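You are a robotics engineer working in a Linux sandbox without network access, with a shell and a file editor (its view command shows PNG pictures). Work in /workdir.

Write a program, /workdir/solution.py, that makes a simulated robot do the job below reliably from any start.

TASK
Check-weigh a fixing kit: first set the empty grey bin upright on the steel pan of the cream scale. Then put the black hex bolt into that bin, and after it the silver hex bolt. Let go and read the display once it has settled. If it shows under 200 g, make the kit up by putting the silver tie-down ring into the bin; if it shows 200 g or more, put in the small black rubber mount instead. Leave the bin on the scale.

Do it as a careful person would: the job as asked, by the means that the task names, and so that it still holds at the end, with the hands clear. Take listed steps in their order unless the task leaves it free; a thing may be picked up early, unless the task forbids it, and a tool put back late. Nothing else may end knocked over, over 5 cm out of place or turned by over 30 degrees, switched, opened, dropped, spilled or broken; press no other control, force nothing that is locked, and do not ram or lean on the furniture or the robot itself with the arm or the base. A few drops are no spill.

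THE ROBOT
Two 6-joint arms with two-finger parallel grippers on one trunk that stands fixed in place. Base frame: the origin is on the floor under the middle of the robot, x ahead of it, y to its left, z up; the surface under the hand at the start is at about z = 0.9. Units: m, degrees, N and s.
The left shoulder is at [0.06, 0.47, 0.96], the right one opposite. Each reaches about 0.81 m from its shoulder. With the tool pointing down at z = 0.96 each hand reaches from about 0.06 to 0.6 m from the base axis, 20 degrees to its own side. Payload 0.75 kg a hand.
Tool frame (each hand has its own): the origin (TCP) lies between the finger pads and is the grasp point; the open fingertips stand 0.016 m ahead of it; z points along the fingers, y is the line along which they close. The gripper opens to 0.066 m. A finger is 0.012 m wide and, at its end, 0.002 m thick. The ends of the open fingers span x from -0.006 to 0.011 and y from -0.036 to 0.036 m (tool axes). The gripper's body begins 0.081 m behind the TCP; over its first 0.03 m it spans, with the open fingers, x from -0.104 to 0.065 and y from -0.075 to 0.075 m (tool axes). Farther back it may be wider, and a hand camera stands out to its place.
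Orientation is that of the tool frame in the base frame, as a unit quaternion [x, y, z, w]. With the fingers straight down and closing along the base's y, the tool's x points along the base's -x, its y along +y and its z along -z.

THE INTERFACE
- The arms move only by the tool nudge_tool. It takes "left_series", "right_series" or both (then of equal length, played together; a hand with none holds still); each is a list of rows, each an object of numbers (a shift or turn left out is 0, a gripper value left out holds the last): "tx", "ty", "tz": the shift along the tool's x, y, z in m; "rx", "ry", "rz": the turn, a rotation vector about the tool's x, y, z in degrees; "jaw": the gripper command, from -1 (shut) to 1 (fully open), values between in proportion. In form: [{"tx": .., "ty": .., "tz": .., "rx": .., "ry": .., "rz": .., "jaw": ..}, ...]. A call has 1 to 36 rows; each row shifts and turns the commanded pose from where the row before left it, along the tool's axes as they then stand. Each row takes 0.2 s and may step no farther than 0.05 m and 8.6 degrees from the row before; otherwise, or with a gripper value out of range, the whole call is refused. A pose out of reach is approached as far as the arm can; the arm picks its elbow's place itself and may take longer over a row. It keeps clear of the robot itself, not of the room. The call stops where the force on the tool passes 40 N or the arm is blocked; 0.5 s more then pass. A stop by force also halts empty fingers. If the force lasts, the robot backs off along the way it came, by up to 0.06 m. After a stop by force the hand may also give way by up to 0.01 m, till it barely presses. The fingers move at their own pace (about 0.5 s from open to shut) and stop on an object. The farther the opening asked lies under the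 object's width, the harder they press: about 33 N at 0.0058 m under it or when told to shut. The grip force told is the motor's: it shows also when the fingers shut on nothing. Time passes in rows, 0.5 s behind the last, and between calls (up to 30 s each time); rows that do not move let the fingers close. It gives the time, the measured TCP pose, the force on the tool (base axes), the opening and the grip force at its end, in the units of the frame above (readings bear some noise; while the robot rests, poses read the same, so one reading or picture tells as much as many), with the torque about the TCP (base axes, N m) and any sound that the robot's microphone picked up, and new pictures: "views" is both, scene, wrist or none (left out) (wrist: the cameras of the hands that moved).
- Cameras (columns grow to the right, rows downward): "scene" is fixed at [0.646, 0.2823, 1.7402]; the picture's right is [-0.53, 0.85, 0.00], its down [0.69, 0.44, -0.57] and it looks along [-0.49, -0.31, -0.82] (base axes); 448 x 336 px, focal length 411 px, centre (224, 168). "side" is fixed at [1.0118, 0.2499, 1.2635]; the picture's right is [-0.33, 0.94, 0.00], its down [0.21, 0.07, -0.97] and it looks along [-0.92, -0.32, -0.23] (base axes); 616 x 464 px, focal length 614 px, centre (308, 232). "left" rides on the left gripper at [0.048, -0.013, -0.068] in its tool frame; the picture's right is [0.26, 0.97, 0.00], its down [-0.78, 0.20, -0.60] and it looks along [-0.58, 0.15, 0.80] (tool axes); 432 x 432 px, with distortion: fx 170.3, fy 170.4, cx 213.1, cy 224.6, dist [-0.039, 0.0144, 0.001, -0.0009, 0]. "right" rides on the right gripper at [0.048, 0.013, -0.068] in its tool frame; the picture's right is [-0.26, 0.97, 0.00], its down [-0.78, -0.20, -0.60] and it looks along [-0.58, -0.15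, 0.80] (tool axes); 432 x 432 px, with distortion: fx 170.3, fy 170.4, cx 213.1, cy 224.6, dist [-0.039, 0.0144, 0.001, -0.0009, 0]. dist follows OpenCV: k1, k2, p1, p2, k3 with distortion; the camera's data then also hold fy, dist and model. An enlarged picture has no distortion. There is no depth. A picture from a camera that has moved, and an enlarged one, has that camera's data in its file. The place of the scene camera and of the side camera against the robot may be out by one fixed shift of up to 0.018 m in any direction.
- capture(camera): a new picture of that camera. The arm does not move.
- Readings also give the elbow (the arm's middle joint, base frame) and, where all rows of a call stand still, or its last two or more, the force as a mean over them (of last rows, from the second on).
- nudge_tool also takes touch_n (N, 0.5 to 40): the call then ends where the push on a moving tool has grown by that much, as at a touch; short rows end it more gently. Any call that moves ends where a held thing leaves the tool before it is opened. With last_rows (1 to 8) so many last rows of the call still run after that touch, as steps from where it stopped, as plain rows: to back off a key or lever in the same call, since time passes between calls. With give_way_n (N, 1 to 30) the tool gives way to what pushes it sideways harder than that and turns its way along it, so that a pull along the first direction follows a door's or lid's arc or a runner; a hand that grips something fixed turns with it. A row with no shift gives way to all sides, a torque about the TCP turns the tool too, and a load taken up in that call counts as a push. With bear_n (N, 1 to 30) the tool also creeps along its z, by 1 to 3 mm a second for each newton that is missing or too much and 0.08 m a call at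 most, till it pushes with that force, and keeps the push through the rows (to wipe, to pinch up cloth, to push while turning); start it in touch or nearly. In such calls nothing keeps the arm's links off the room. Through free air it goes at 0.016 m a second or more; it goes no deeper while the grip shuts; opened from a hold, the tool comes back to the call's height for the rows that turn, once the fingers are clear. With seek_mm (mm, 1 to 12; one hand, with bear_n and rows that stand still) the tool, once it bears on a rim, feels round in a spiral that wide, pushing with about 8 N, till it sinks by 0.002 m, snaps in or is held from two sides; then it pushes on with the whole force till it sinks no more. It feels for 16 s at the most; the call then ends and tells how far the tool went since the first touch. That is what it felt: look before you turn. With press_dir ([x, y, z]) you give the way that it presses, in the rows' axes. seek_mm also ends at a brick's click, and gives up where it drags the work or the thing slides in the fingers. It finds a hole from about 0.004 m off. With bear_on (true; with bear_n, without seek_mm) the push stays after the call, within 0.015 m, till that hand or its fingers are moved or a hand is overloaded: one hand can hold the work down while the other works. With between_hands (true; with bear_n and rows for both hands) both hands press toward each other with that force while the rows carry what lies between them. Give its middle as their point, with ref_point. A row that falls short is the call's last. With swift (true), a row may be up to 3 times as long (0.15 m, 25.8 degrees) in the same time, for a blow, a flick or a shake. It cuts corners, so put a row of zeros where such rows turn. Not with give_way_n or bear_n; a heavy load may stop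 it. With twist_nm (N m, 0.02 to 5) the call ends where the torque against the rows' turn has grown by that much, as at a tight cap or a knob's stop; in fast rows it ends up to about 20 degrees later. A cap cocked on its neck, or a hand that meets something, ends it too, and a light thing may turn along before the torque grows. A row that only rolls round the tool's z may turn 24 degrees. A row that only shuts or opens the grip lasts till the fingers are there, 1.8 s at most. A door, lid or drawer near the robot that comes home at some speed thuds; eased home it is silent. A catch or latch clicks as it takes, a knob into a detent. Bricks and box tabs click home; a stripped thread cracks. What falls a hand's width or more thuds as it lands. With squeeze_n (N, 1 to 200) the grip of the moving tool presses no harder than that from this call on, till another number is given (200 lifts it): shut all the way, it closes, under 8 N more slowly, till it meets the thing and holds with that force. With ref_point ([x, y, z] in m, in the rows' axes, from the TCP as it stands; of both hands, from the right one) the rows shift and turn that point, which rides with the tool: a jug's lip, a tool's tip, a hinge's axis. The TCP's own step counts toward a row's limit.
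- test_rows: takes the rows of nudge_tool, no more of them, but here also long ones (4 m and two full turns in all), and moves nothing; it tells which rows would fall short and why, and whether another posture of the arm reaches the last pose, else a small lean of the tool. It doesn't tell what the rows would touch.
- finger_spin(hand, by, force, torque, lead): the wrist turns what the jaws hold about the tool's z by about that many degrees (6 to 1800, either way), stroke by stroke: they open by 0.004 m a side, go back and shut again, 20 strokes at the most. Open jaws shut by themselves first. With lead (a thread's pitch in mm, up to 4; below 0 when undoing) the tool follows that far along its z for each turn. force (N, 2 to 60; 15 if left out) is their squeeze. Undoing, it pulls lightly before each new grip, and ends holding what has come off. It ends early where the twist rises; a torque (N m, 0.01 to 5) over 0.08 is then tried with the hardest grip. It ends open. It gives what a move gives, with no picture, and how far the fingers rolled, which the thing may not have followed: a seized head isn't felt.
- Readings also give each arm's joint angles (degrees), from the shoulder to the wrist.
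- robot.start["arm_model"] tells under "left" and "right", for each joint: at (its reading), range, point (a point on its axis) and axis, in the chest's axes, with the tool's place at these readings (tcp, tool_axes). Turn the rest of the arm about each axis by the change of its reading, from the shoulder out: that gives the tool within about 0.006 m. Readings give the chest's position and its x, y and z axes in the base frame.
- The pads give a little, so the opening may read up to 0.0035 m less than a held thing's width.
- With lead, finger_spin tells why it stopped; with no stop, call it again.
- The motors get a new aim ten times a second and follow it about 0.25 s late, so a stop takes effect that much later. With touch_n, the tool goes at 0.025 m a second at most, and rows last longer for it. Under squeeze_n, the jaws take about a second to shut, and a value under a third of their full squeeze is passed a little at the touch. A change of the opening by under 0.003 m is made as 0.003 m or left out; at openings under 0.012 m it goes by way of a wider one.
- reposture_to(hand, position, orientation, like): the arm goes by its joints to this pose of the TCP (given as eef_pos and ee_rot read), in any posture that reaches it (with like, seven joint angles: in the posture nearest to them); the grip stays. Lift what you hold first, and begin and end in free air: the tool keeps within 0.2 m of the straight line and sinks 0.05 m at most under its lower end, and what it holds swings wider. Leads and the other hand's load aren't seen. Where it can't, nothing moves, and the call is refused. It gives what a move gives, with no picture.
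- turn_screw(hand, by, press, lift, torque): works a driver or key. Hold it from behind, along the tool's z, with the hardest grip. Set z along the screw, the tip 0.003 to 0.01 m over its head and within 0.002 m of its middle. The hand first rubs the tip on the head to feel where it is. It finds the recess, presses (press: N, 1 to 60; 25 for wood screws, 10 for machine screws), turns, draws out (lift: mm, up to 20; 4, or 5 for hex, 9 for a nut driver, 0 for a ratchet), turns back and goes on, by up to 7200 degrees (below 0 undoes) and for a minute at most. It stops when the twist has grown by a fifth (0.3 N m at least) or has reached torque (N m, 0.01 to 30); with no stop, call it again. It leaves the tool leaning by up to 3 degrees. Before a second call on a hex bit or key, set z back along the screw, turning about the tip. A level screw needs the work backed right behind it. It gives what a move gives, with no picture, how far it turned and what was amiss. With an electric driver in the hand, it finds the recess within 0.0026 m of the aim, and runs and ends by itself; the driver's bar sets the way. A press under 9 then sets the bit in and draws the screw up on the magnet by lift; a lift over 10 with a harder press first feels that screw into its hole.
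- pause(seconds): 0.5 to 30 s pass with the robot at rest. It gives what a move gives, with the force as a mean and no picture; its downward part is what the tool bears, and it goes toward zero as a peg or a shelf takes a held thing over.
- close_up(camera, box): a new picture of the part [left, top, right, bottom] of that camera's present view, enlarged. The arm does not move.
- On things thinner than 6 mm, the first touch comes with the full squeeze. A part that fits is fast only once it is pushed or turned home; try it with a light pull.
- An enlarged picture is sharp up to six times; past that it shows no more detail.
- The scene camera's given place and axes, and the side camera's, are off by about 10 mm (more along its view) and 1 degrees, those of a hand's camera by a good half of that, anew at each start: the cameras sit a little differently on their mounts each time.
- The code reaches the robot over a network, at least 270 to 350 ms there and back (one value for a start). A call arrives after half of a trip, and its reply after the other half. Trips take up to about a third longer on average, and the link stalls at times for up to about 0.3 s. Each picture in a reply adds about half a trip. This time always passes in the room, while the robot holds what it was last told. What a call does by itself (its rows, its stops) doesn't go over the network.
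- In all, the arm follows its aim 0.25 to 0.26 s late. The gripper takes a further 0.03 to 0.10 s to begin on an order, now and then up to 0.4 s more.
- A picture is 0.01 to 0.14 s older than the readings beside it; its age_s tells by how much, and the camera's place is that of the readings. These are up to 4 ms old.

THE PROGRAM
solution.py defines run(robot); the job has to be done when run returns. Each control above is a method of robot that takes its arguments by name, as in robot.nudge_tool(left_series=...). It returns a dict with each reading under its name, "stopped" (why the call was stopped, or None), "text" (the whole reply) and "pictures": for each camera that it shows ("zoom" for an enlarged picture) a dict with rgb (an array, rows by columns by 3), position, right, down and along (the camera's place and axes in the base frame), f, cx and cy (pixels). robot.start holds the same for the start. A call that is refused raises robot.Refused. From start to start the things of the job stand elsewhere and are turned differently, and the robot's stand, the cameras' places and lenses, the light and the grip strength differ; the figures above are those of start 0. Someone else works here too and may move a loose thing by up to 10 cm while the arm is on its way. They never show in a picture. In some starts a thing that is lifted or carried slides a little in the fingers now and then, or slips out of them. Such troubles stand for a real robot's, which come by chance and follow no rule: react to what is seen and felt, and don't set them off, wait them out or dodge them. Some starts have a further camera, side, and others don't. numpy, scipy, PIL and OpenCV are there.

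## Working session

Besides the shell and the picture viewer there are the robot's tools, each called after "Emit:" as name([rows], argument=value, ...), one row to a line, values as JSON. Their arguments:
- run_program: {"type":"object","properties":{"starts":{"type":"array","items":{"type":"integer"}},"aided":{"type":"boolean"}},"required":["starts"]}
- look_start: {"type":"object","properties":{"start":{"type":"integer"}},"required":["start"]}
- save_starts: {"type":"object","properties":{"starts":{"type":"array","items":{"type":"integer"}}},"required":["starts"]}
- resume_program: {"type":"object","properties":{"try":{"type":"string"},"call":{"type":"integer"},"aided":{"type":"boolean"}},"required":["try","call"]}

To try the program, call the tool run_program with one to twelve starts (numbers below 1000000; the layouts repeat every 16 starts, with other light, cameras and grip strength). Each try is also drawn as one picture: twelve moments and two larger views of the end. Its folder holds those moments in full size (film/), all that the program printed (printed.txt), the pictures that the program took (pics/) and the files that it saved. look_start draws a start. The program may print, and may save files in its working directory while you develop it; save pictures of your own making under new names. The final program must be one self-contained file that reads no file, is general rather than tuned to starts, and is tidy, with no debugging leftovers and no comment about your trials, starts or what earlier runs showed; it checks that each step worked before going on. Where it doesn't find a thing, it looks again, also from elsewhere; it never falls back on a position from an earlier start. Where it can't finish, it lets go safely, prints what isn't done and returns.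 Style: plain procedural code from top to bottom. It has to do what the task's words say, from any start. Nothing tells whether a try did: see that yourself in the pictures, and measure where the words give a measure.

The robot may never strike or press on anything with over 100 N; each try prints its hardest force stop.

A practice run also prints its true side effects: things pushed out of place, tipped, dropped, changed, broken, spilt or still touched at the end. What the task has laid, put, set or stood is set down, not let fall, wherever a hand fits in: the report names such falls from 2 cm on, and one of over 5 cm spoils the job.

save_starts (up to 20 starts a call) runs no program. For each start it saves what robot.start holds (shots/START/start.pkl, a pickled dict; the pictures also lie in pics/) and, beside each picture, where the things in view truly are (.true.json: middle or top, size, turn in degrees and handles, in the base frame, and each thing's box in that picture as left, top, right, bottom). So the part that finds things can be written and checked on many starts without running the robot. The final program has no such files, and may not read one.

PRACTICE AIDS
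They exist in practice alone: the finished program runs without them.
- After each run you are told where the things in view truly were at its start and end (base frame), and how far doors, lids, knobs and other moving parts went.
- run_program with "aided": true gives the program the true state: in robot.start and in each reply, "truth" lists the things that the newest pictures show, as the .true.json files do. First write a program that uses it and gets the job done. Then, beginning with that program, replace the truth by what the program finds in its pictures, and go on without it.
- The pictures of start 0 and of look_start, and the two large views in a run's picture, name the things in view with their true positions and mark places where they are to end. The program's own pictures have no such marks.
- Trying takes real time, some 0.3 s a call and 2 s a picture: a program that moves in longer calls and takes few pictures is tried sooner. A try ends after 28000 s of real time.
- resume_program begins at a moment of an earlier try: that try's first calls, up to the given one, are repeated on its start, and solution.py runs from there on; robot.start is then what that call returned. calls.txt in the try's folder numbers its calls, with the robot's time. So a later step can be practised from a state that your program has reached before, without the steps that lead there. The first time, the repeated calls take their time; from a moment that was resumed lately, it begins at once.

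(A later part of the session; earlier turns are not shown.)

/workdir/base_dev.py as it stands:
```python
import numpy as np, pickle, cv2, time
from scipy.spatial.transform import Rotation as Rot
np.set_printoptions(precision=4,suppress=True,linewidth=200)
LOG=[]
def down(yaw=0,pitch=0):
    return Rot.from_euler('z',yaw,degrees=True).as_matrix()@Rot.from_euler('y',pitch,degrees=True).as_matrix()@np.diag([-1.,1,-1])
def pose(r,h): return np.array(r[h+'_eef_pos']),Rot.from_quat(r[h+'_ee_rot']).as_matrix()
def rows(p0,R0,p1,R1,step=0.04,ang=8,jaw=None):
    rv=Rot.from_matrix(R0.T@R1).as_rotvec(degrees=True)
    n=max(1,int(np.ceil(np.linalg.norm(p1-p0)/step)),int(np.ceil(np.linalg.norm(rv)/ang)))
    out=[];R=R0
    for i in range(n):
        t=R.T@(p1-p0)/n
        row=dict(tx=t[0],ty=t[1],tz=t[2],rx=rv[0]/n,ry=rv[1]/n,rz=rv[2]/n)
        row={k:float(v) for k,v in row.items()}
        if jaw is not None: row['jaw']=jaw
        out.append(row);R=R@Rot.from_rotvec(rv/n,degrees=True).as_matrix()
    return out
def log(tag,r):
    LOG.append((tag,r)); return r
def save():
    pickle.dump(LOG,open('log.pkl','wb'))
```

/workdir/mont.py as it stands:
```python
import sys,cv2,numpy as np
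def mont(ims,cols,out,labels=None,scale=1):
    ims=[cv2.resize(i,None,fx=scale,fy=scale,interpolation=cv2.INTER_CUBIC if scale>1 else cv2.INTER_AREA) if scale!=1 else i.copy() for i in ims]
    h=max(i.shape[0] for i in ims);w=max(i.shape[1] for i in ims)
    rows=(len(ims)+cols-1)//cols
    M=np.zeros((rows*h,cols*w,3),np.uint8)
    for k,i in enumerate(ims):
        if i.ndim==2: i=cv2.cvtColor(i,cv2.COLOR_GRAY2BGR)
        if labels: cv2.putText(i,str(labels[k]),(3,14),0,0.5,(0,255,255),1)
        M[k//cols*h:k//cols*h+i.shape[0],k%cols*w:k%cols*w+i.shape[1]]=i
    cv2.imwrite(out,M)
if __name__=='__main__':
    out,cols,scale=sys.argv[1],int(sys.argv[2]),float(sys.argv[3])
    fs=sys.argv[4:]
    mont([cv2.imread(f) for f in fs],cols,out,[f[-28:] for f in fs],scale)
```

View /workdir/tmp/a.png

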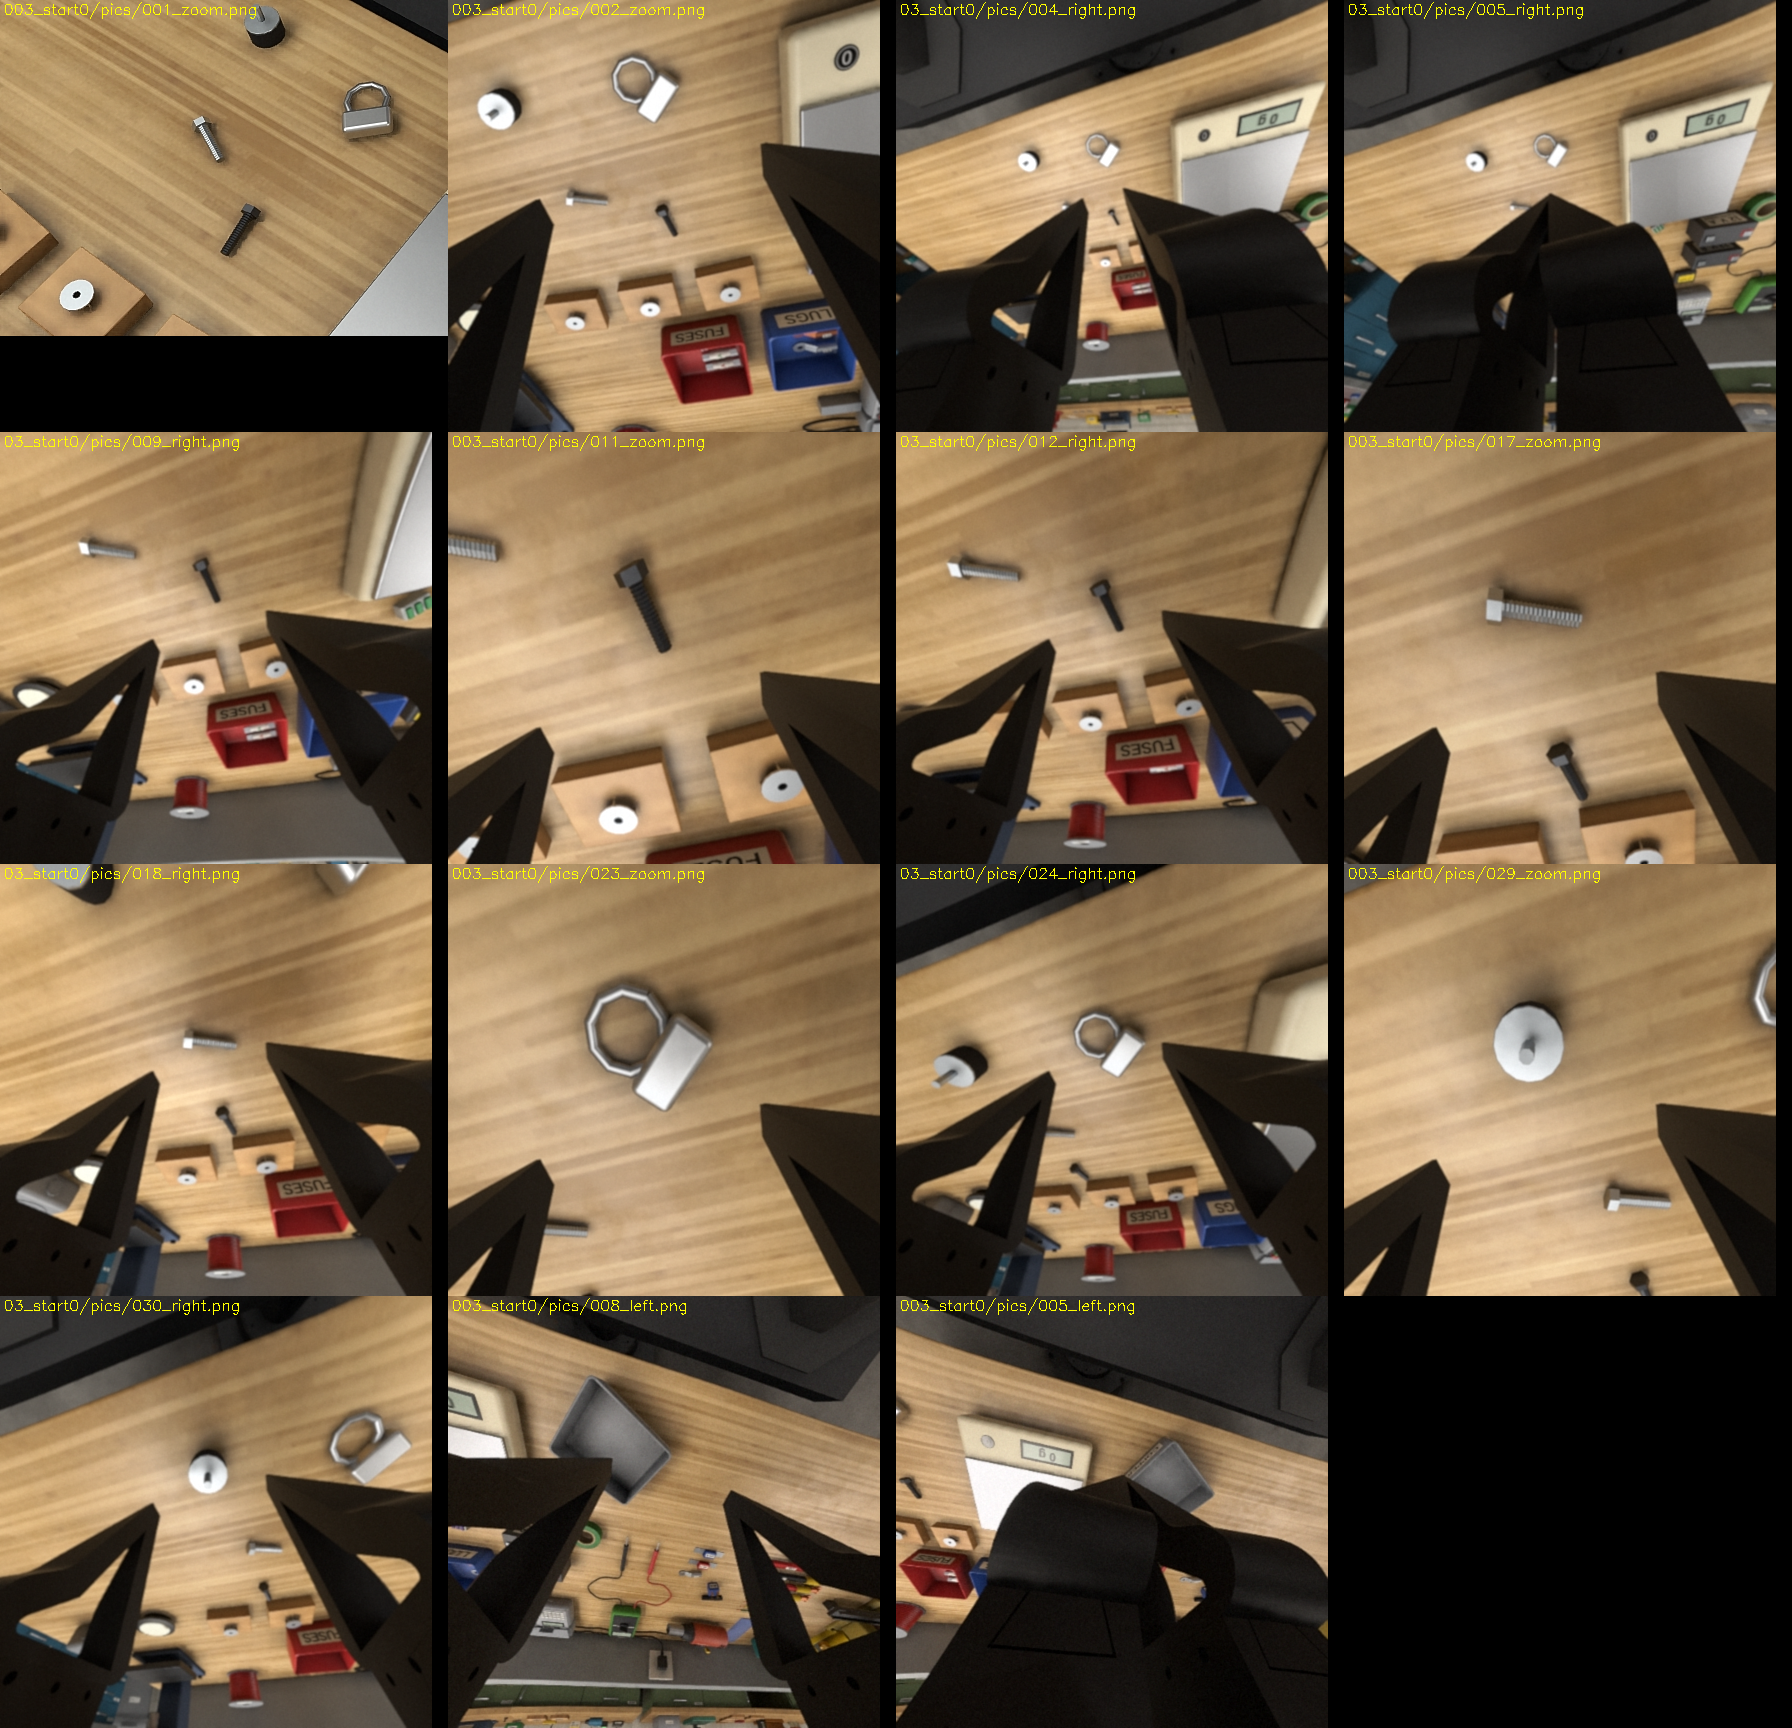

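```bash
cd /workdir; cat >> base_dev.py <<'E'
def proj(P,X):
    d=np.array(X)-P['position']
    x,y=(d@P['right'])/(d@P['along']),(d@P['down'])/(d@P['along'])
    if 'dist' in P:
        k1,k2,p1,p2,k3=P['dist']; r2=x*x+y*y; g=1+k1*r2+k2*r2*r2
        x,y=x*g+2*p1*x*y+p2*(r2+2*x*x),y*g+p1*(r2+2*y*y)+2*p2*x*y
    return np.stack([P['cx']+P['f']*x,P['cy']+P.get('fy',P['f'])*y],-1)
def zoom(robot,P,cam,X,z):
    H,W=P['rgb'].shape[:2]; u,v=proj(P,X); w,h=W/z,H/z
    l=np.clip(u-w/2,0,W-w); t=np.clip(v-h/2,0,H-h)
    return log('zoom_'+cam,robot.close_up(camera=cam,box=[int(l),int(t),int(l+w),int(t+h)]))
def truth(r):
    T={}
    for t in r['truth']['things'] if isinstance(r['truth'],dict) else r['truth']:
        T.setdefault(t['name'],[]).append(t)
    return T
E
cat base_dev.py > solution.py; cat >> solution.py <<'E'
def run(robot):
    r=log('start',robot.start); r0=r
    cmd={h:pose(r,h) for h in('left','right')}
    def go(h,p,R,**k):
        p=np.array(p,float)
        rr=rows(*cmd[h],p,R,k.pop('step',0.04),jaw=k.pop('jaw',None))
        r=robot.nudge_tool(**{h+'_series':rr},**k)
        cmd[h]=(p,R)
        q,Q=pose(r,h)
        print(h,'t',r['time_s'],'cmd',p,'err',q-p,Rot.from_matrix(Q@R.T).as_rotvec(degrees=True).round(1),r[h+'_ft_force'],r['stopped'],r[h+'_grip_width'])
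        return log('go',r)
    T=truth(r); S=r['pictures']['scene']; D=r['pictures']['side']
    zoom(robot,S,'scene',T['parts scale'][0]['centre'],2.6)
    zoom(robot,D,'side',T['parts scale'][0]['centre'],2.6)
    zoom(robot,S,'scene',T['parts bin'][0]['centre'],3.5)
    zoom(robot,D,'side',T['parts bin'][0]['centre'],3.5)
    for n in ('tie-down ring','rubber mount','hex bolt'):
        zoom(robot,S,'scene',T[n][0]['centre'],8)
        zoom(robot,D,'side',T[n][0]['centre'],8)
    go('left',[0.3,0.3,1.12],down(0))
    x,y=0.33,-0.36
    r=go('right',[x,y,1.0],down(0))
    for z in np.arange(0.96,0.895,-0.005):
        r=go('right',[x,y,z],down(0))
        if r['right_ft_force'][2]>14: break
    zoom(robot,D,'side',[x,y,0.97],2.5)
    for z in np.arange(z+0.005,0.95,0.005):
        r=go('right',[x,y,z],down(0))
    r=go('right',[x,y,0.98],down(0))
    yaw=np.degrees(np.arctan2(D['position'][1]-y,D['position'][0]-x))
    r=go('right',[x,y,0.98],down(yaw))
    zoom(robot,D,'side',[x,y,1.05],2.5)
    r=go('right',[x,y,0.98],down(yaw+90))
    zoom(robot,D,'side',[x,y,1.05],2.5)
    r=go('right',[x,y,0.95],down(yaw+90))
    r=go('right',[x,y,0.89],down(yaw+90),touch_n=4,step=0.005)
    print(r['text'])
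    for i in range(2):
        r=robot.nudge_tool(right_series=[{}]); print(r['right_eef_pos'],r['right_ft_force'])
    r=robot.nudge_tool(right_series=[{'tz':-0.03}]); print(r['right_eef_pos'],r['right_ft_force'])
    r=robot.nudge_tool(right_series=[{}]*15,bear_n=3); print(r['text'])
    r=robot.nudge_tool(right_series=[{'tz':-0.03}]); print(r['right_eef_pos'],r['right_ft_force'])
    save()
E
```

```text
(no output)
```

Emit:
run_program(starts=[8], aided=true)

```text
start 8: the program ran to its end; ended at 46 s after 44 calls; force stops 0; side effects: none; picture: runs/004_start8/film.png
truly, at the start (base frame, m): parts bin middle [0.427, 0.315, 0.925], turned 90.0 degrees; parts scale pan top [0.465, 0.05, 0.941], turned -90.0 degrees; hex bolt middle [0.534, -0.154, 0.907], turned 25.0 degrees; hex bolt middle [0.44, -0.269, 0.907], turned 32.0 degrees; tie-down ring middle [0.309, -0.122, 0.907], turned 170.0 degrees; rubber mount middle [0.433, -0.186, 0.92], turned 4.0 degrees; scale tare button middle [0.367, -0.005, 0.935], slid to -0.0 (shut 0.0, open 0.002); parts scale middle [0.44, 0.05, 0.92], turned -90.0 degrees; first pronged nut middle [0.6, -0.12, 0.925], slid to 0.0 (shut 0.0, open 0.008); wire connector middle [0.57, 0.03, 0.908], turned -60.0 degrees; test battery middle [0.59, 0.15, 0.927], turned -93.0 degrees; mounting block middle [0.6, -0.12, 0.909], turned -87.0 degrees; wire connector middle [0.6, -0.01, 0.908], turned -100.0 degrees; insulating tape middle [0.57, 0.24, 0.909], turned -90.0 degrees; second pronged nut middle [0.6, -0.22, 0.925], slid to 0.0 (shut 0.0, open 0.008); mounting block middle [0.6, -0.22, 0.909], turned -92.0 degrees
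truly, at the end (base frame, m): parts bin middle [0.427, 0.315, 0.925], turned 90.0 degrees; parts scale pan top [0.465, 0.05, 0.941], turned -90.0 degrees; hex bolt middle [0.534, -0.154, 0.907], turned 25.0 degrees; hex bolt middle [0.44, -0.269, 0.907], turned 32.0 degrees; tie-down ring middle [0.309, -0.122, 0.907], turned 170.0 degrees; rubber mount middle [0.433, -0.186, 0.92], turned 4.0 degrees; third pronged nut middle [0.6, -0.32, 0.925], slid to 0.0 (shut 0.0, open 0.008); mounting block middle [0.6, -0.32, 0.909], turned -95.0 degrees; second pronged nut middle [0.6, -0.22, 0.925], slid to 0.0 (shut 0.0, open 0.008); mounting block middle [0.6, -0.22, 0.909], turned -92.0 degrees; insulating tape middle [0.57, 0.24, 0.909], turned -90.0 degrees; parts scale middle [0.44, 0.05, 0.92], turned -90.0 degrees; scale tare button middle [0.367, -0.005, 0.935], slid to -0.0 (shut 0.0, open 0.002); first pronged nut middle [0.6, -0.12, 0.925], slid to 0.0 (shut 0.0, open 0.008); mounting block middle [0.6, -0.12, 0.909], turned -87.0 degrees; tapes drawer middle [0.486, -0.428, 0.615], slid to 0.0 (shut 0.0, open 0.368)
truly, parts that move: scale tare button slides from 0 (shut) to 2 (open) mm: -0 at the start, -0 to -0 on the way, -0 at the end; first pronged nut slides from 0 (shut) to 8 (open) mm: 0 at the start, 0 to 0 on the way, 0 at the end; second pronged nut slides from 0 (shut) to 8 (open) mm: 0 at the start, 0 to 0 on the way, 0 at the end; third pronged nut slides from 0 (shut) to 8 (open) mm: 0 at the start, 0 to 0 on the way, 0 at the end; pliers drawer slides from 0 (shut) to 368 (open) mm: 0 at the start, 0 to 0 on the way, 0 at the end; tapes drawer slides from 0 (shut) to 368 (open) mm: 0 at the start, 0 to 0 on the way, 0 at the end
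06 ] [0.3 1.4 0.5] [-1.8, -0.4, -8.3] None 0.066
right t 33.9 cmd [ 0.33 -0.36  0.98] err [-0.002  -0.0011 -0.0049] [ 0.2  1.  -0.4] [5.0, 2.4, -3.1] None 0.066
right t 35.4 cmd [ 0.33 -0.36  0.95] err [0.0004 0.     0.0056] [ 0.9 -0.4 -0.3] [0.9, -0.6, 7.4] None 0.066
right t 38.2 cmd [ 0.33 -0.36  0.89] err [0.0008 0.0011 0.0263] [ 1.  -0.7  0. ] [4.6, 1.9, 2.1] stopped in row 10 (right hand): the force on the tool changed by as much as was asked; the commanded pose now lies on the row's line, as far along as the tool got 0.066
time_s: 38.2
left_eef_pos: [0.302, 0.302, 1.119]
left_ee_rot: [-0.002, 1.0, 0.0, -0.006]
left_ft_force: [-2.6, 0.8, -1.8]
left_ft_torque: [-0.04, -0.19, 0.03]
left_grip_width: 0.066
left_grasp_force: 0.0
left_joint angles: [34.5, -11.0, 0.0, 90.8, 0.4, 100.8, 34.8]
left_elbow: [0.0611, 0.4691, 1.266]
right_eef_pos: [0.3308, -0.3589, 0.9163]
right_ee_rot: [-0.629, 0.777, 0.003, 0.01]
right_ft_force: [4.6, 1.9, 2.1]
right_ft_torque: [-0.05, -0.12, 0.07]
right_grip_width: 0.066
right_grasp_force: 0.1
right_joint angles: [21.9, -5.8, 0.0, 125.5, 0.8, 59.5, -56.6]
right_elbow: [0.0871, -0.4591, 1.2651]
right joints allow a turn about the tool's z of: [230.0, -110.0]
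chest position: [-0.0, -0.0, 0.9599]
chest axes: [[1.0, 0.0, 0.0], [0.0, 1.0, -0.0001], [0.0, 0.0001, 1.0]]
stopped in row 10 (right hand): the force on the tool changed by as much as was asked; the commanded pose now lies on the row's line, as far along as the tool got
[0.329, -0.3592, 0.9165] [-0.5, -1.4, -2.0]
[0.3287, -0.3593, 0.9165] [0.3, -1.3, -0.9]
[0.3259, -0.3602, 0.9375] [0.8, 0.4, -9.8]
time_s: 45.0
left_eef_pos: [0.3021, 0.3021, 1.1192]
left_ee_rot: [-0.003, 1.0, 0.0, -0.007]
left_ft_force: [-2.0, 1.1, -1.4]
left_mean force: [-1.73, 0.69, -1.54]
left_ft_torque: [0.01, -0.14, 0.01]
left_grip_width: 0.066
left_grasp_force: 0.1
left_joint angles: [34.5, -10.9, 0.0, 90.7, 0.5, 100.8, 34.8]
left_elbow: [0.0611, 0.4691, 1.266]
right_eef_pos: [0.3298, -0.3583, 0.9317]
right_ee_rot: [-0.63, 0.776, 0.003, 0.008]
right_ft_force: [1.4, 0.3, 7.4]
right_mean force: [4.46, 1.21, 2.4]
right_ft_torque: [-0.08, 0.39, 0.01]
right_grip_width: 0.066
right_grasp_force: 0.0
right_joint angles: [22.0, -7.4, 0.0, 123.9, 0.7, 62.7, -56.4]
right_elbow: [0.0791, -0.4621, 1.2649]
right joints allow a turn about the tool's z of: [230.0, -110.0]
chest position: [-0.0, -0.0001, 0.9599]
chest axes: [[1.0, 0.0, 0.0], [0.0, 1.0, 0.0], [0.0, 0.0, 1.0]]
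[0.3274, -0.3592, 0.9484] [0.5, 1.8, -8.7]
```

```bash
cd /workdir; grep '^right t' runs/004_start8/printed.txt | cut -c7-120; python3 mont.py tmp/a.png 4 0.8 runs/004_start8/pics/*zoom.png
```

```text
t 8.3 cmd [ 0.33 -0.36  1.  ] err [ 0.0004  0.0034 -0.0029] [0.1 1.  0.2] [13.4, 6.0, 2.5] None 0.066
t 9.5 cmd [ 0.33 -0.36  0.96] err [-0.0004  0.0015  0.0053] [ 0.8 -0.6  0. ] [1.4, 1.2, 7.1] None 0.066
t 10.6 cmd [ 0.33  -0.36   0.955] err [-0.0003  0.0013  0.005 ] [ 0.8 -0.5  0.1] [1.0, 1.6, 6.8] None 0.066
t 11.5 cmd [ 0.33 -0.36  0.95] err [-0.0004  0.0012  0.0051] [ 0.8 -0.5  0.1] [0.9, 1.9, 7.4] None 0.066
t 12.5 cmd [ 0.33  -0.36   0.945] err [0.0001 0.0015 0.0044] [ 0.8 -0.5  0.1] [1.5, 2.2, 7.1] None 0.066
t 13.5 cmd [ 0.33 -0.36  0.94] err [0.     0.0012 0.0049] [ 0.8 -0.5  0.1] [1.4, 1.5, 6.9] None 0.066
t 14.5 cmd [ 0.33  -0.36   0.935] err [0.0007 0.0015 0.0051] [ 0.8 -0.6  0.1] [1.6, 1.7, 7.7] None 0.066
t 15.5 cmd [ 0.33 -0.36  0.93] err [0.0002 0.0005 0.0048] [ 0.8 -0.5  0.1] [0.7, 2.5, 6.9] None 0.066
t 16.5 cmd [ 0.33  -0.36   0.925] err [0.001  0.0004 0.0051] [ 0.8 -0.5  0.1] [1.8, 1.6, 7.6] None 0.066
t 17.5 cmd [ 0.33 -0.36  0.92] err [0.0008 0.0007 0.0056] [ 0.8 -0.5  0.1] [2.2, 0.4, 7.7] None 0.066
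t 18.5 cmd [ 0.33  -0.36   0.915] err [0.0013 0.0009 0.005 ] [ 0.8 -0.6  0.1] [2.3, -0.6, 8.0] None 0.066
t 19.5 cmd [ 0.33 -0.36  0.91] err [0.0009 0.0004 0.0069] [ 0.8 -0.6  0.1] [1.9, 0.1, 14.5] None 0.066
t 20.9 cmd [ 0.33  -0.36   0.915] err [0.0006 0.0003 0.0019] [ 0.7 -0.5  0.3] [-1.9, -0.7, -0.8] None 0.066
t 21.9 cmd [ 0.33 -0.36  0.92] err [-0.003  -0.0009 -0.0025] [0.3 0.6 0.3] [-6.6, -3.2, -6.0] None 0.066
t 22.9 cmd [ 0.33  -0.36   0.925] err [-0.0029 -0.0008 -0.0049] [0.2 1.  0.2] [-2.5, -1.6, -8.9] None 0.066
t 23.9 cmd [ 0.33 -0.36  0.93] err [-0.003  -0.0007 -0.0072] [0.1 1.4 0.1] [0.0, -2.0, -9.2] None 0.066
t 24.9 cmd [ 0.33  -0.36   0.935] err [-0.0036 -0.0008 -0.0075] [0.1 1.4 0.1] [0.0, -1.4, -10.3] None 0.066
t 25.9 cmd [ 0.33 -0.36  0.94] err [-0.0037 -0.0009 -0.008 ] [0.1 1.4 0.1] [-0.4, -0.2, -9.3] None 0.066
t 26.9 cmd [ 0.33  -0.36   0.945] err [-0.0039 -0.001  -0.0083] [0.1 1.4 0.1] [-0.2, 0.9, -9.9] None 0.066
t 27.9 cmd [ 0.33 -0.36  0.95] err [-0.004  -0.0009 -0.0074] [0.1 1.4 0.1] [0.0, 0.2, -9.2] None 0.066
t 28.9 cmd [ 0.33 -0.36  0.98] err [-0.0038 -0.0006 -0.0082] [0.1 1.4 0.2] [0.4, 2.2, -8.5] None 0.066
t 30.1 cmd [ 0.33 -0.36  0.98] err [-0.0028 -0.0012 -0.006 ] [0.3 1.4 0.5] [-1.8, -0.4, -8.3] None 0.066
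t 33.9 cmd [ 0.33 -0.36  0.98] err [-0.002  -0.0011 -0.0049] [ 0.2  1.  -0.4] [5.0, 2.4, -3.1] None 0.066
t 35.4 cmd [ 0.33 -0.36  0.95] err [0.0004 0.     0.0056] [ 0.9 -0.4 -0.3] [0.9, -0.6, 7.4] None 0.066
t 38.2 cmd [ 0.33 -0.36  0.89] err [0.0008 0.0011 0.0263] [ 1.  -0.7  0. ] [4.6, 1.9, 2.1] stopped in row 10 (righ
```

View /workdir/tmp/a.png

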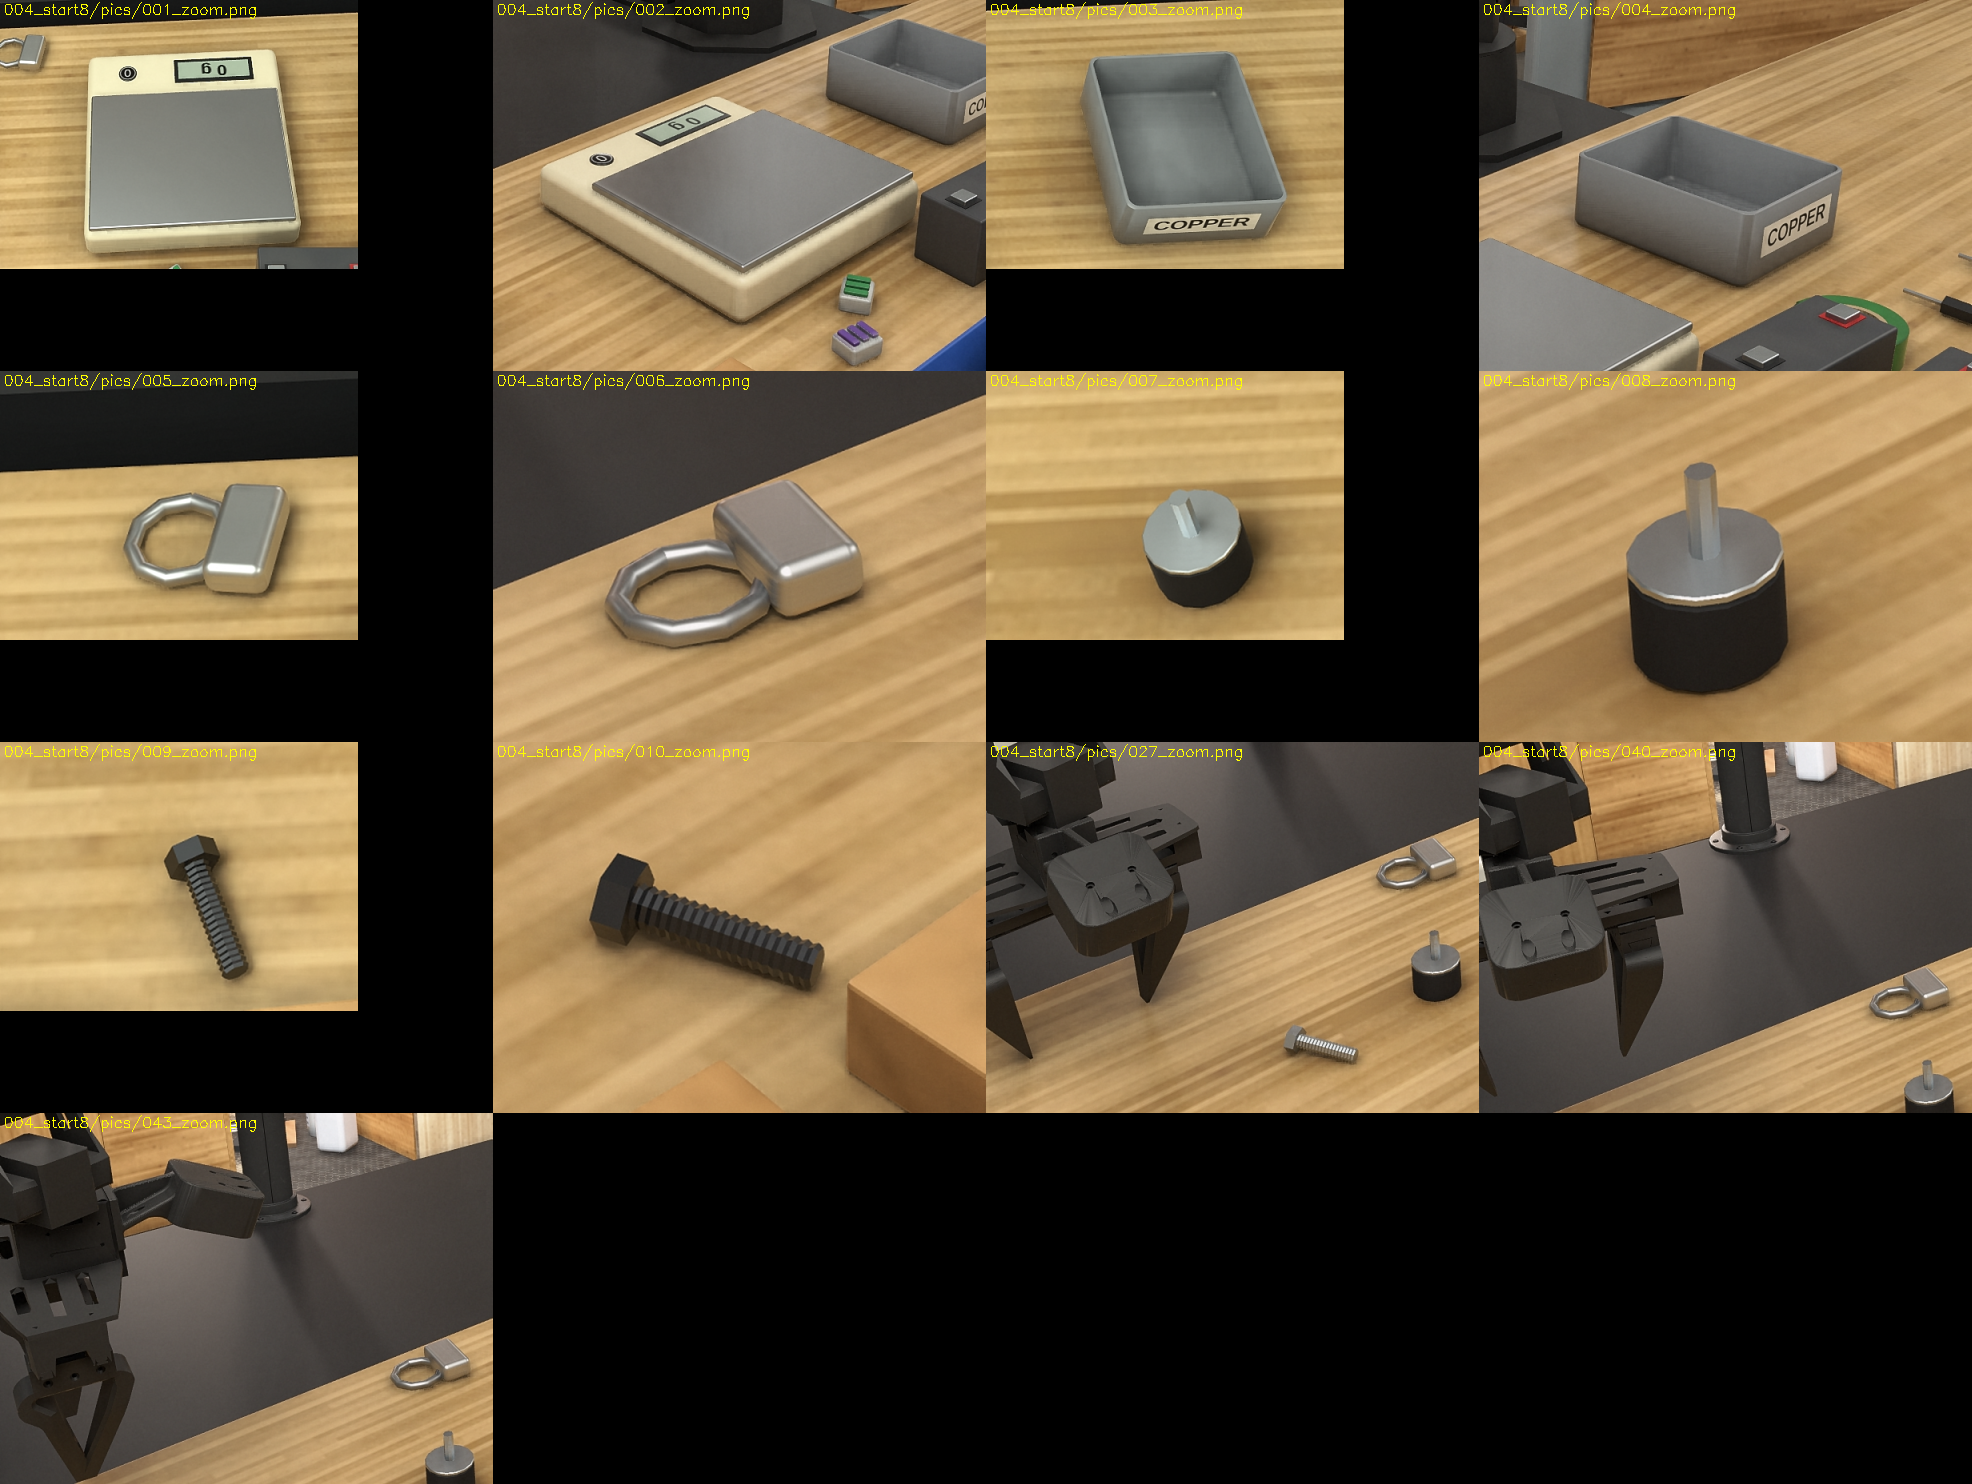

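```bash
cd /workdir; cat > g1.py <<'E'
from base_dev import *
from mont import mont
L=pickle.load(open('runs/004_start8/log.pkl','rb'))
def ortho(P,c,half,z,res):
    xs=np.arange(-half[0],half[0],res)+c[0]; ys=np.arange(-half[1],half[1],res)+c[1]
    X=np.stack(list(np.meshgrid(xs,ys,indexing='ij'))+[np.full((len(xs),len(ys)),z)],-1)
    uv=proj(P,X).astype(np.float32)
    return cv2.remap(P['rgb'],uv[...,0],uv[...,1],cv2.INTER_CUBIC)[...,::-1].copy()
Z=[r['pictures']['zoom'] for t,r in L if t.startswith('zoom')]
ims=[ortho(Z[0],(0.44,0.05),(0.14,0.14),0.938,0.0004),ortho(Z[1],(0.44,0.05),(0.14,0.14),0.938,0.0004)]
for i in ims:
    for k in range(0,700,50):
        cv2.line(i,(k,0),(k,8),(0,0,255));cv2.line(i,(0,k),(8,k),(0,0,255))
mont(ims,2,'tmp/a.png')
E
python3 g1.py
```

```text
(no output)
```

View /workdir/tmp/a.png

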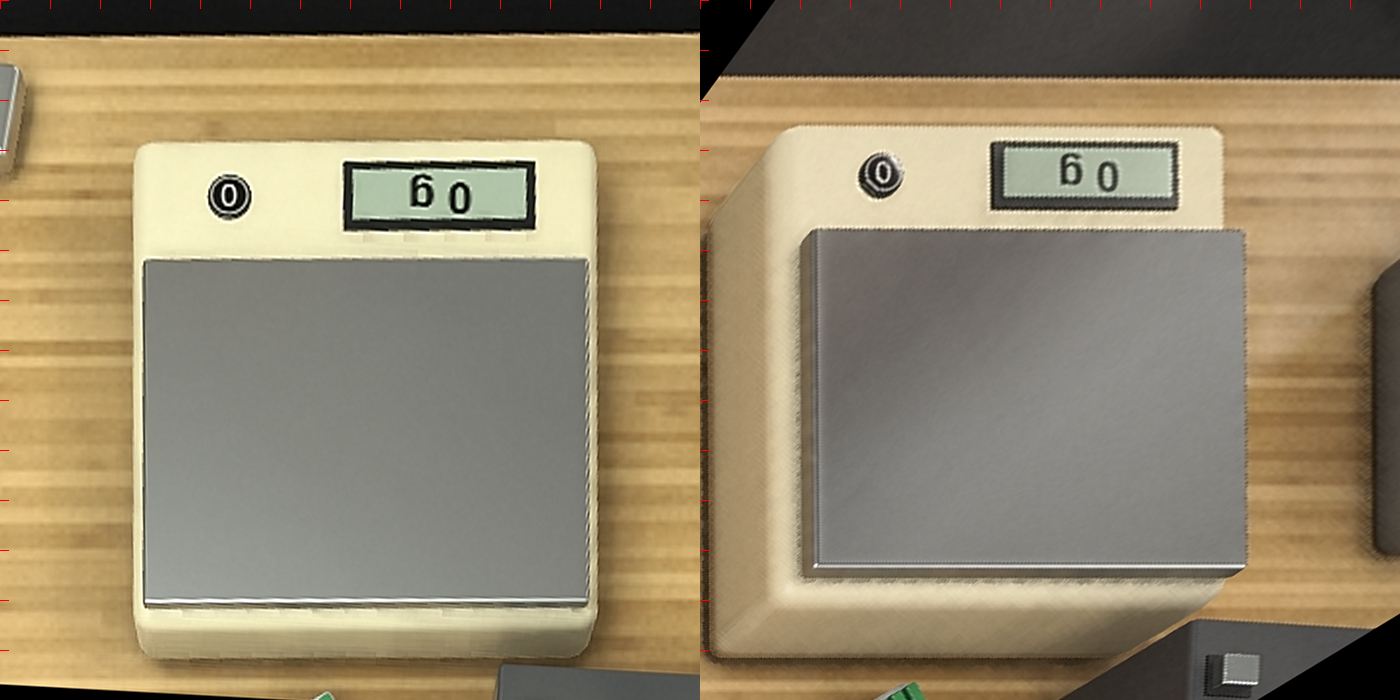

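```bash
cd /workdir; cat base_dev.py > solution.py; cat >> solution.py <<'E'
def run(robot):
    r=log('start',robot.start); r0=r
    cmd={h:pose(r,h) for h in('left','right')}
    def go(h,p,R,**k):
        p=np.array(p,float)
        rr=rows(*cmd[h],p,R,k.pop('step',0.04),jaw=k.pop('jaw',None))
        r=robot.nudge_tool(**{h+'_series':rr},**k)
        cmd[h]=(p,R)
        if r['stopped']: print(r['stopped'])
        return log('go_'+h,r)
    T=truth(r); c=np.array(T['parts scale'][0]['centre']); c[2]=0
    zoom(robot,r['pictures']['scene'],'scene',c+[0,0,0.92],2.5)
    go('left',[0.3,0.35,1.12],down(0))
    for h,s in (('right',-1),('left',1)):
        for dx,dy,z,yaw,tilt in [(-0.1,0.15,1.12,0,0),(-0.05,0.15,1.04,-90,0),(-0.05,0.15,1.04,0,0),(0.0,0.15,1.04,50,0),(0.0,0.15,1.04,90,0),(-0.05,0.1,1.08,-50,20),(-0.02,0.02,1.08,-50,35),(-0.05,0.07,1.06,0,30),(-0.05,0.07,1.06,-90,30),(-0.1,0.15,1.12,0,0)]:
            go(h,c+[dx,s*dy,z],down(s*yaw,-tilt),views='wrist')
        go(h,[0.3,s*0.35,1.12],down(0))
    save()
E
```

```text
(no output)
```

Emit:
run_program(starts=[0,1,5,7], aided=true)

```text
start 0: the program ran to its end; ended at 64 s after 24 calls; force stops 0; side effects: none; picture: runs/005_start0/film.png
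truly, at the start (base frame, m): parts bin middle [0.33, 0.235, 0.925], turned -30.0 degrees; parts scale pan top [0.415, 0.0, 0.941], turned -90.0 degrees; hex bolt middle [0.443, -0.22, 0.907], turned 10.0 degrees; hex bolt middle [0.395, -0.296, 0.907], turned 66.0 degrees; tie-down ring middle [0.303, -0.209, 0.907], turned 132.0 degrees; rubber mount middle [0.288, -0.332, 0.92], turned -130.0 degrees; scale tare button middle [0.317, -0.055, 0.935], slid to -0.0 (shut 0.0, open 0.002); parts scale middle [0.39, 0.0, 0.92], turned -90.0 degrees; first pronged nut middle [0.55, -0.17, 0.925], slid to 0.0 (shut 0.0, open 0.008); second pronged nut middle [0.55, -0.27, 0.925], slid to 0.0 (shut 0.0, open 0.008); test battery middle [0.54, 0.1, 0.927], turned -93.0 degrees; mounting block middle [0.55, -0.17, 0.909], turned -87.0 degrees; insulating tape middle [0.52, 0.19, 0.909], turned -90.0 degrees; mounting block middle [0.55, -0.27, 0.909], turned -92.0 degrees; wire connector middle [0.52, -0.02, 0.908], turned -60.0 degrees; wire connector middle [0.55, -0.06, 0.908], turned -100.0 degrees
truly, at the end (base frame, m): parts bin middle [0.33, 0.235, 0.925], turned -30.0 degrees; parts scale pan top [0.415, 0.0, 0.941], turned -90.0 degrees; hex bolt middle [0.443, -0.22, 0.907], turned 10.0 degrees; hex bolt middle [0.395, -0.296, 0.907], turned 66.0 degrees; tie-down ring middle [0.303, -0.209, 0.907], turned 132.0 degrees; rubber mount middle [0.288, -0.332, 0.92], turned -130.0 degrees; third pronged nut middle [0.55, -0.37, 0.925], slid to 0.0 (shut 0.0, open 0.008); second pronged nut middle [0.55, -0.27, 0.925], slid to 0.0 (shut 0.0, open 0.008); mounting block middle [0.55, -0.37, 0.909], turned -95.0 degrees; mounting block middle [0.55, -0.27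, 0.909], turned -92.0 degrees; insulating tape middle [0.52, 0.19, 0.909], turned -90.0 degrees; puck light middle [0.53, -0.5, 0.908], turned -90.0 degrees; scale tare button middle [0.317, -0.055, 0.935], slid to -0.0 (shut 0.0, open 0.002); test probe middle [0.565, 0.345, 0.905], turned 180.0 degrees; test probe middle [0.565, 0.275, 0.905], turned -180.0 degrees; first pronged nut middle [0.55, -0.17, 0.925], slid to 0.0 (shut 0.0, open 0.008)
truly, parts that move: scale tare button slides from 0 (shut) to 2 (open) mm: -0 at the start, -0 to -0 on the way, -0 at the end; first pronged nut slides from 0 (shut) to 8 (open) mm: 0 at the start, 0 to 0 on the way, 0 at the end; second pronged nut slides from 0 (shut) to 8 (open) mm: 0 at the start, 0 to 0 on the way, 0 at the end; third pronged nut slides from 0 (shut) to 8 (open) mm: 0 at the start, 0 to 0 on the way, 0 at the end

start 1: the program ran to its end; ended at 67 s after 24 calls; force stops 0; side effects: none; picture: runs/005_start1/film.png
truly, at the start (base frame, m): parts bin middle [0.39, 0.194, 0.925], turned -36.0 degrees; parts scale pan top [0.415, 0.0, 0.941], turned -90.0 degrees; hex bolt middle [0.37, -0.237, 0.907], turned -163.0 degrees; hex bolt middle [0.467, -0.285, 0.907], turned 43.0 degrees; tie-down ring middle [0.363, -0.155, 0.907], turned -37.0 degrees; rubber mount middle [0.347, -0.334, 0.92], turned 12.0 degrees; scale tare button middle [0.317, -0.055, 0.935], slid to -0.0 (shut 0.0, open 0.002); parts scale middle [0.39, 0.0, 0.92], turned -90.0 degrees; test battery middle [0.54, 0.1, 0.927], turned -93.0 degrees; first pronged nut middle [0.55, -0.17, 0.925], slid to 0.0 (shut 0.0, open 0.008); wire connector middle [0.52, -0.02, 0.908], turned -60.0 degrees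; second pronged nut middle [0.55, -0.27, 0.925], slid to 0.0 (shut 0.0, open 0.008); mounting block middle [0.55, -0.17, 0.909], turned -87.0 degrees; insulating tape middle [0.52, 0.19, 0.909], turned -90.0 degrees; mounting block middle [0.55, -0.27, 0.909], turned -92.0 degrees; wire connector middle [0.55, -0.06, 0.908], turned -100.0 degrees
truly, at the end (base frame, m): parts bin middle [0.39, 0.194, 0.925], turned -36.0 degrees; parts scale pan top [0.415, 0.0, 0.941], turned -90.0 degrees; hex bolt middle [0.37, -0.237, 0.907], turned -163.0 degrees; hex bolt middle [0.467, -0.285, 0.907], turned 43.0 degrees; tie-down ring middle [0.363, -0.155, 0.907], turned -37.0 degrees; rubber mount middle [0.347, -0.334, 0.92], turned 12.0 degrees; third pronged nut middle [0.55, -0.37, 0.925], slid to 0.0 (shut 0.0, open 0.008); second pronged nut middle [0.55, -0.27, 0.925], slid to 0.0 (shut 0.0, open 0.008); mounting block middle [0.55, -0.37, 0.909], turned -95.0 degrees; strip fuse middle [0.52, 0.47, 0.906], turned -93.0 degrees; mounting block middle [0.55, -0.27, 0.909], turned -92.0 degrees; insulating tape middle [0.52, 0.19, 0.909], turned -90.0 degrees; scale tare button middle [0.317, -0.055, 0.935], slid to -0.0 (shut 0.0, open 0.002); puck light middle [0.53, -0.5, 0.908], turned -90.0 degrees; test probe middle [0.565, 0.345, 0.905], turned 180.0 degrees; test probe middle [0.565, 0.275, 0.905], turned -180.0 degrees
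truly, parts that move: scale tare button slides from 0 (shut) to 2 (open) mm: -0 at the start, -0 to -0 on the way, -0 at the end; first pronged nut slides from 0 (shut) to 8 (open) mm: 0 at the start, 0 to 0 on the way, 0 at the end; second pronged nut slides from 0 (shut) to 8 (open) mm: 0 at the start, 0 to 0 on the way, 0 at the end; third pronged nut slides from 0 (shut) to 8 (open) mm: 0 at the start, 0 to 0 on the way, 0 at the end

start 5: the program ran to its end; ended at 65 s after 24 calls; force stops 0; side effects: none; picture: runs/005_start5/film.png
truly, at the start (base frame, m): parts bin middle [0.376, 0.282, 0.925], turned 174.0 degrees; parts scale pan top [0.415, 0.0, 0.941], turned -90.0 degrees; hex bolt middle [0.474, -0.279, 0.907], turned 38.0 degrees; hex bolt middle [0.306, -0.327, 0.907], turned -59.0 degrees; tie-down ring middle [0.333, -0.16, 0.907], turned 64.0 degrees; rubber mount middle [0.358, -0.264, 0.92], turned 175.0 degrees; scale tare button middle [0.317, -0.055, 0.935], slid to -0.0 (shut 0.0, open 0.002); parts scale middle [0.39, 0.0, 0.92], turned -90.0 degrees; test battery middle [0.54, 0.1, 0.927], turned -93.0 degrees; insulating tape middle [0.52, 0.19, 0.909], turned -90.0 degrees; wire connector middle [0.52, -0.02, 0.908], turned -60.0 degrees; first pronged nut middle [0.55, -0.17, 0.925], slid to 0.0 (shut 0.0, open 0.008); mounting block middle [0.55, -0.17, 0.909], turned -87.0 degrees; wire connector middle [0.55, -0.06, 0.908], turned -100.0 degrees; second pronged nut middle [0.55, -0.27, 0.925], slid to 0.0 (shut 0.0, open 0.008); mounting block middle [0.55, -0.27, 0.909], turned -92.0 degrees
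truly, at the end (base frame, m): parts bin middle [0.376, 0.282, 0.925], turned 174.0 degrees; parts scale pan top [0.415, 0.0, 0.941], turned -90.0 degrees; hex bolt middle [0.474, -0.279, 0.907], turned 38.0 degrees; hex bolt middle [0.306, -0.327, 0.907], turned -59.0 degrees; tie-down ring middle [0.333, -0.16, 0.907], turned 64.0 degrees; rubber mount middle [0.358, -0.264, 0.92], turned 175.0 degrees; third pronged nut middle [0.55, -0.37, 0.925], slid to 0.0 (shut 0.0, open 0.008); mounting block middle [0.55, -0.37, 0.909], turned -95.0 degrees; second pronged nut middle [0.55, -0.27, 0.925], slid to 0.0 (shut 0.0, open 0.008); mounting block middle [0.55, -0.27, 0.909], turned -92.0 degrees; strip fuse middle [0.52, 0.47, 0.906], turned -93.0 degrees; puck light middle [0.53, -0.5, 0.908], turned -90.0 degrees; insulating tape middle [0.52, 0.19, 0.909], turned -90.0 degrees; scale tare button middle [0.317, -0.055, 0.935], slid to -0.0 (shut 0.0, open 0.002); test probe middle [0.565, 0.345, 0.905], turned 180.0 degrees; test probe middle [0.565, 0.275, 0.905], turned -180.0 degrees
truly, parts that move: scale tare button slides from 0 (shut) to 2 (open) mm: -0 at the start, -0 to -0 on the way, -0 at the end; first pronged nut slides from 0 (shut) to 8 (open) mm: 0 at the start, 0 to 0 on the way, 0 at the end; second pronged nut slides from 0 (shut) to 8 (open) mm: 0 at the start, 0 to 0 on the way, 0 at the end; third pronged nut slides from 0 (shut) to 8 (open) mm: 0 at the start, 0 to 0 on the way, 0 at the end

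start 7: the program ran to its end; ended at 64 s after 24 calls; force stops 0; side effects: none; picture: runs/005_start7/film.png
truly, at the start (base frame, m): parts bin middle [0.38, 0.298, 0.925], turned -136.0 degrees; parts scale pan top [0.415, 0.0, 0.941], turned -90.0 degrees; hex bolt middle [0.34, -0.247, 0.907], turned 105.0 degrees; hex bolt middle [0.453, -0.272, 0.907], turned -1.0 degrees; tie-down ring middle [0.336, -0.144, 0.907], turned -155.0 degrees; rubber mount middle [0.24, -0.33, 0.92], turned -149.0 degrees; scale tare button middle [0.317, -0.055, 0.935], slid to -0.0 (shut 0.0, open 0.002); parts scale middle [0.39, 0.0, 0.92], turned -90.0 degrees; test battery middle [0.54, 0.1, 0.927], turned -93.0 degrees; insulating tape middle [0.52, 0.19, 0.909], turned -90.0 degrees; wire connector middle [0.52, -0.02, 0.908], turned -60.0 degrees; first pronged nut middle [0.55, -0.17, 0.925], slid to 0.0 (shut 0.0, open 0.008); mounting block middle [0.55, -0.17, 0.909], turned -87.0 degrees; wire connector middle [0.55, -0.06, 0.908], turned -100.0 degrees; second pronged nut middle [0.55, -0.27, 0.925], slid to 0.0 (shut 0.0, open 0.008); mounting block middle [0.55, -0.27, 0.909], turned -92.0 degrees
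truly, at the end (base frame, m): parts bin middle [0.38, 0.298, 0.925], turned -136.0 degrees; parts scale pan top [0.415, 0.0, 0.941], turned -90.0 degrees; hex bolt middle [0.34, -0.247, 0.907], turned 105.0 degrees; hex bolt middle [0.453, -0.272, 0.907], turned -1.0 degrees; tie-down ring middle [0.336, -0.144, 0.907], turned -155.0 degrees; rubber mount middle [0.24, -0.33, 0.92], turned -149.0 degrees; third pronged nut middle [0.55, -0.37, 0.925], slid to 0.0 (shut 0.0, open 0.008); second pronged nut middle [0.55, -0.27, 0.925], slid to 0.0 (shut 0.0, open 0.008); mounting block middle [0.55, -0.37, 0.909], turned -95.0 degrees; strip fuse middle [0.52, 0.47, 0.906], turned -93.0 degrees; mounting block middle [0.55, -0.27, 0.909], turned -92.0 degrees; insulating tape middle [0.52, 0.19, 0.909], turned -90.0 degrees; puck light middle [0.53, -0.5, 0.908], turned -90.0 degrees; test probe middle [0.565, 0.345, 0.905], turned 180.0 degrees; scale tare button middle [0.317, -0.055, 0.935], slid to -0.0 (shut 0.0, open 0.002); test probe middle [0.565, 0.275, 0.905], turned -180.0 degrees
truly, parts that move: scale tare button slides from 0 (shut) to 2 (open) mm: -0 at the start, -0 to -0 on the way, -0 at the end; first pronged nut slides from 0 (shut) to 8 (open) mm: 0 at the start, 0 to 0 on the way, 0 at the end; second pronged nut slides from 0 (shut) to 8 (open) mm: 0 at the start, 0 to 0 on the way, 0 at the end; third pronged nut slides from 0 (shut) to 8 (open) mm: 0 at the start, 0 to 0 on the way, 0 at the end
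```

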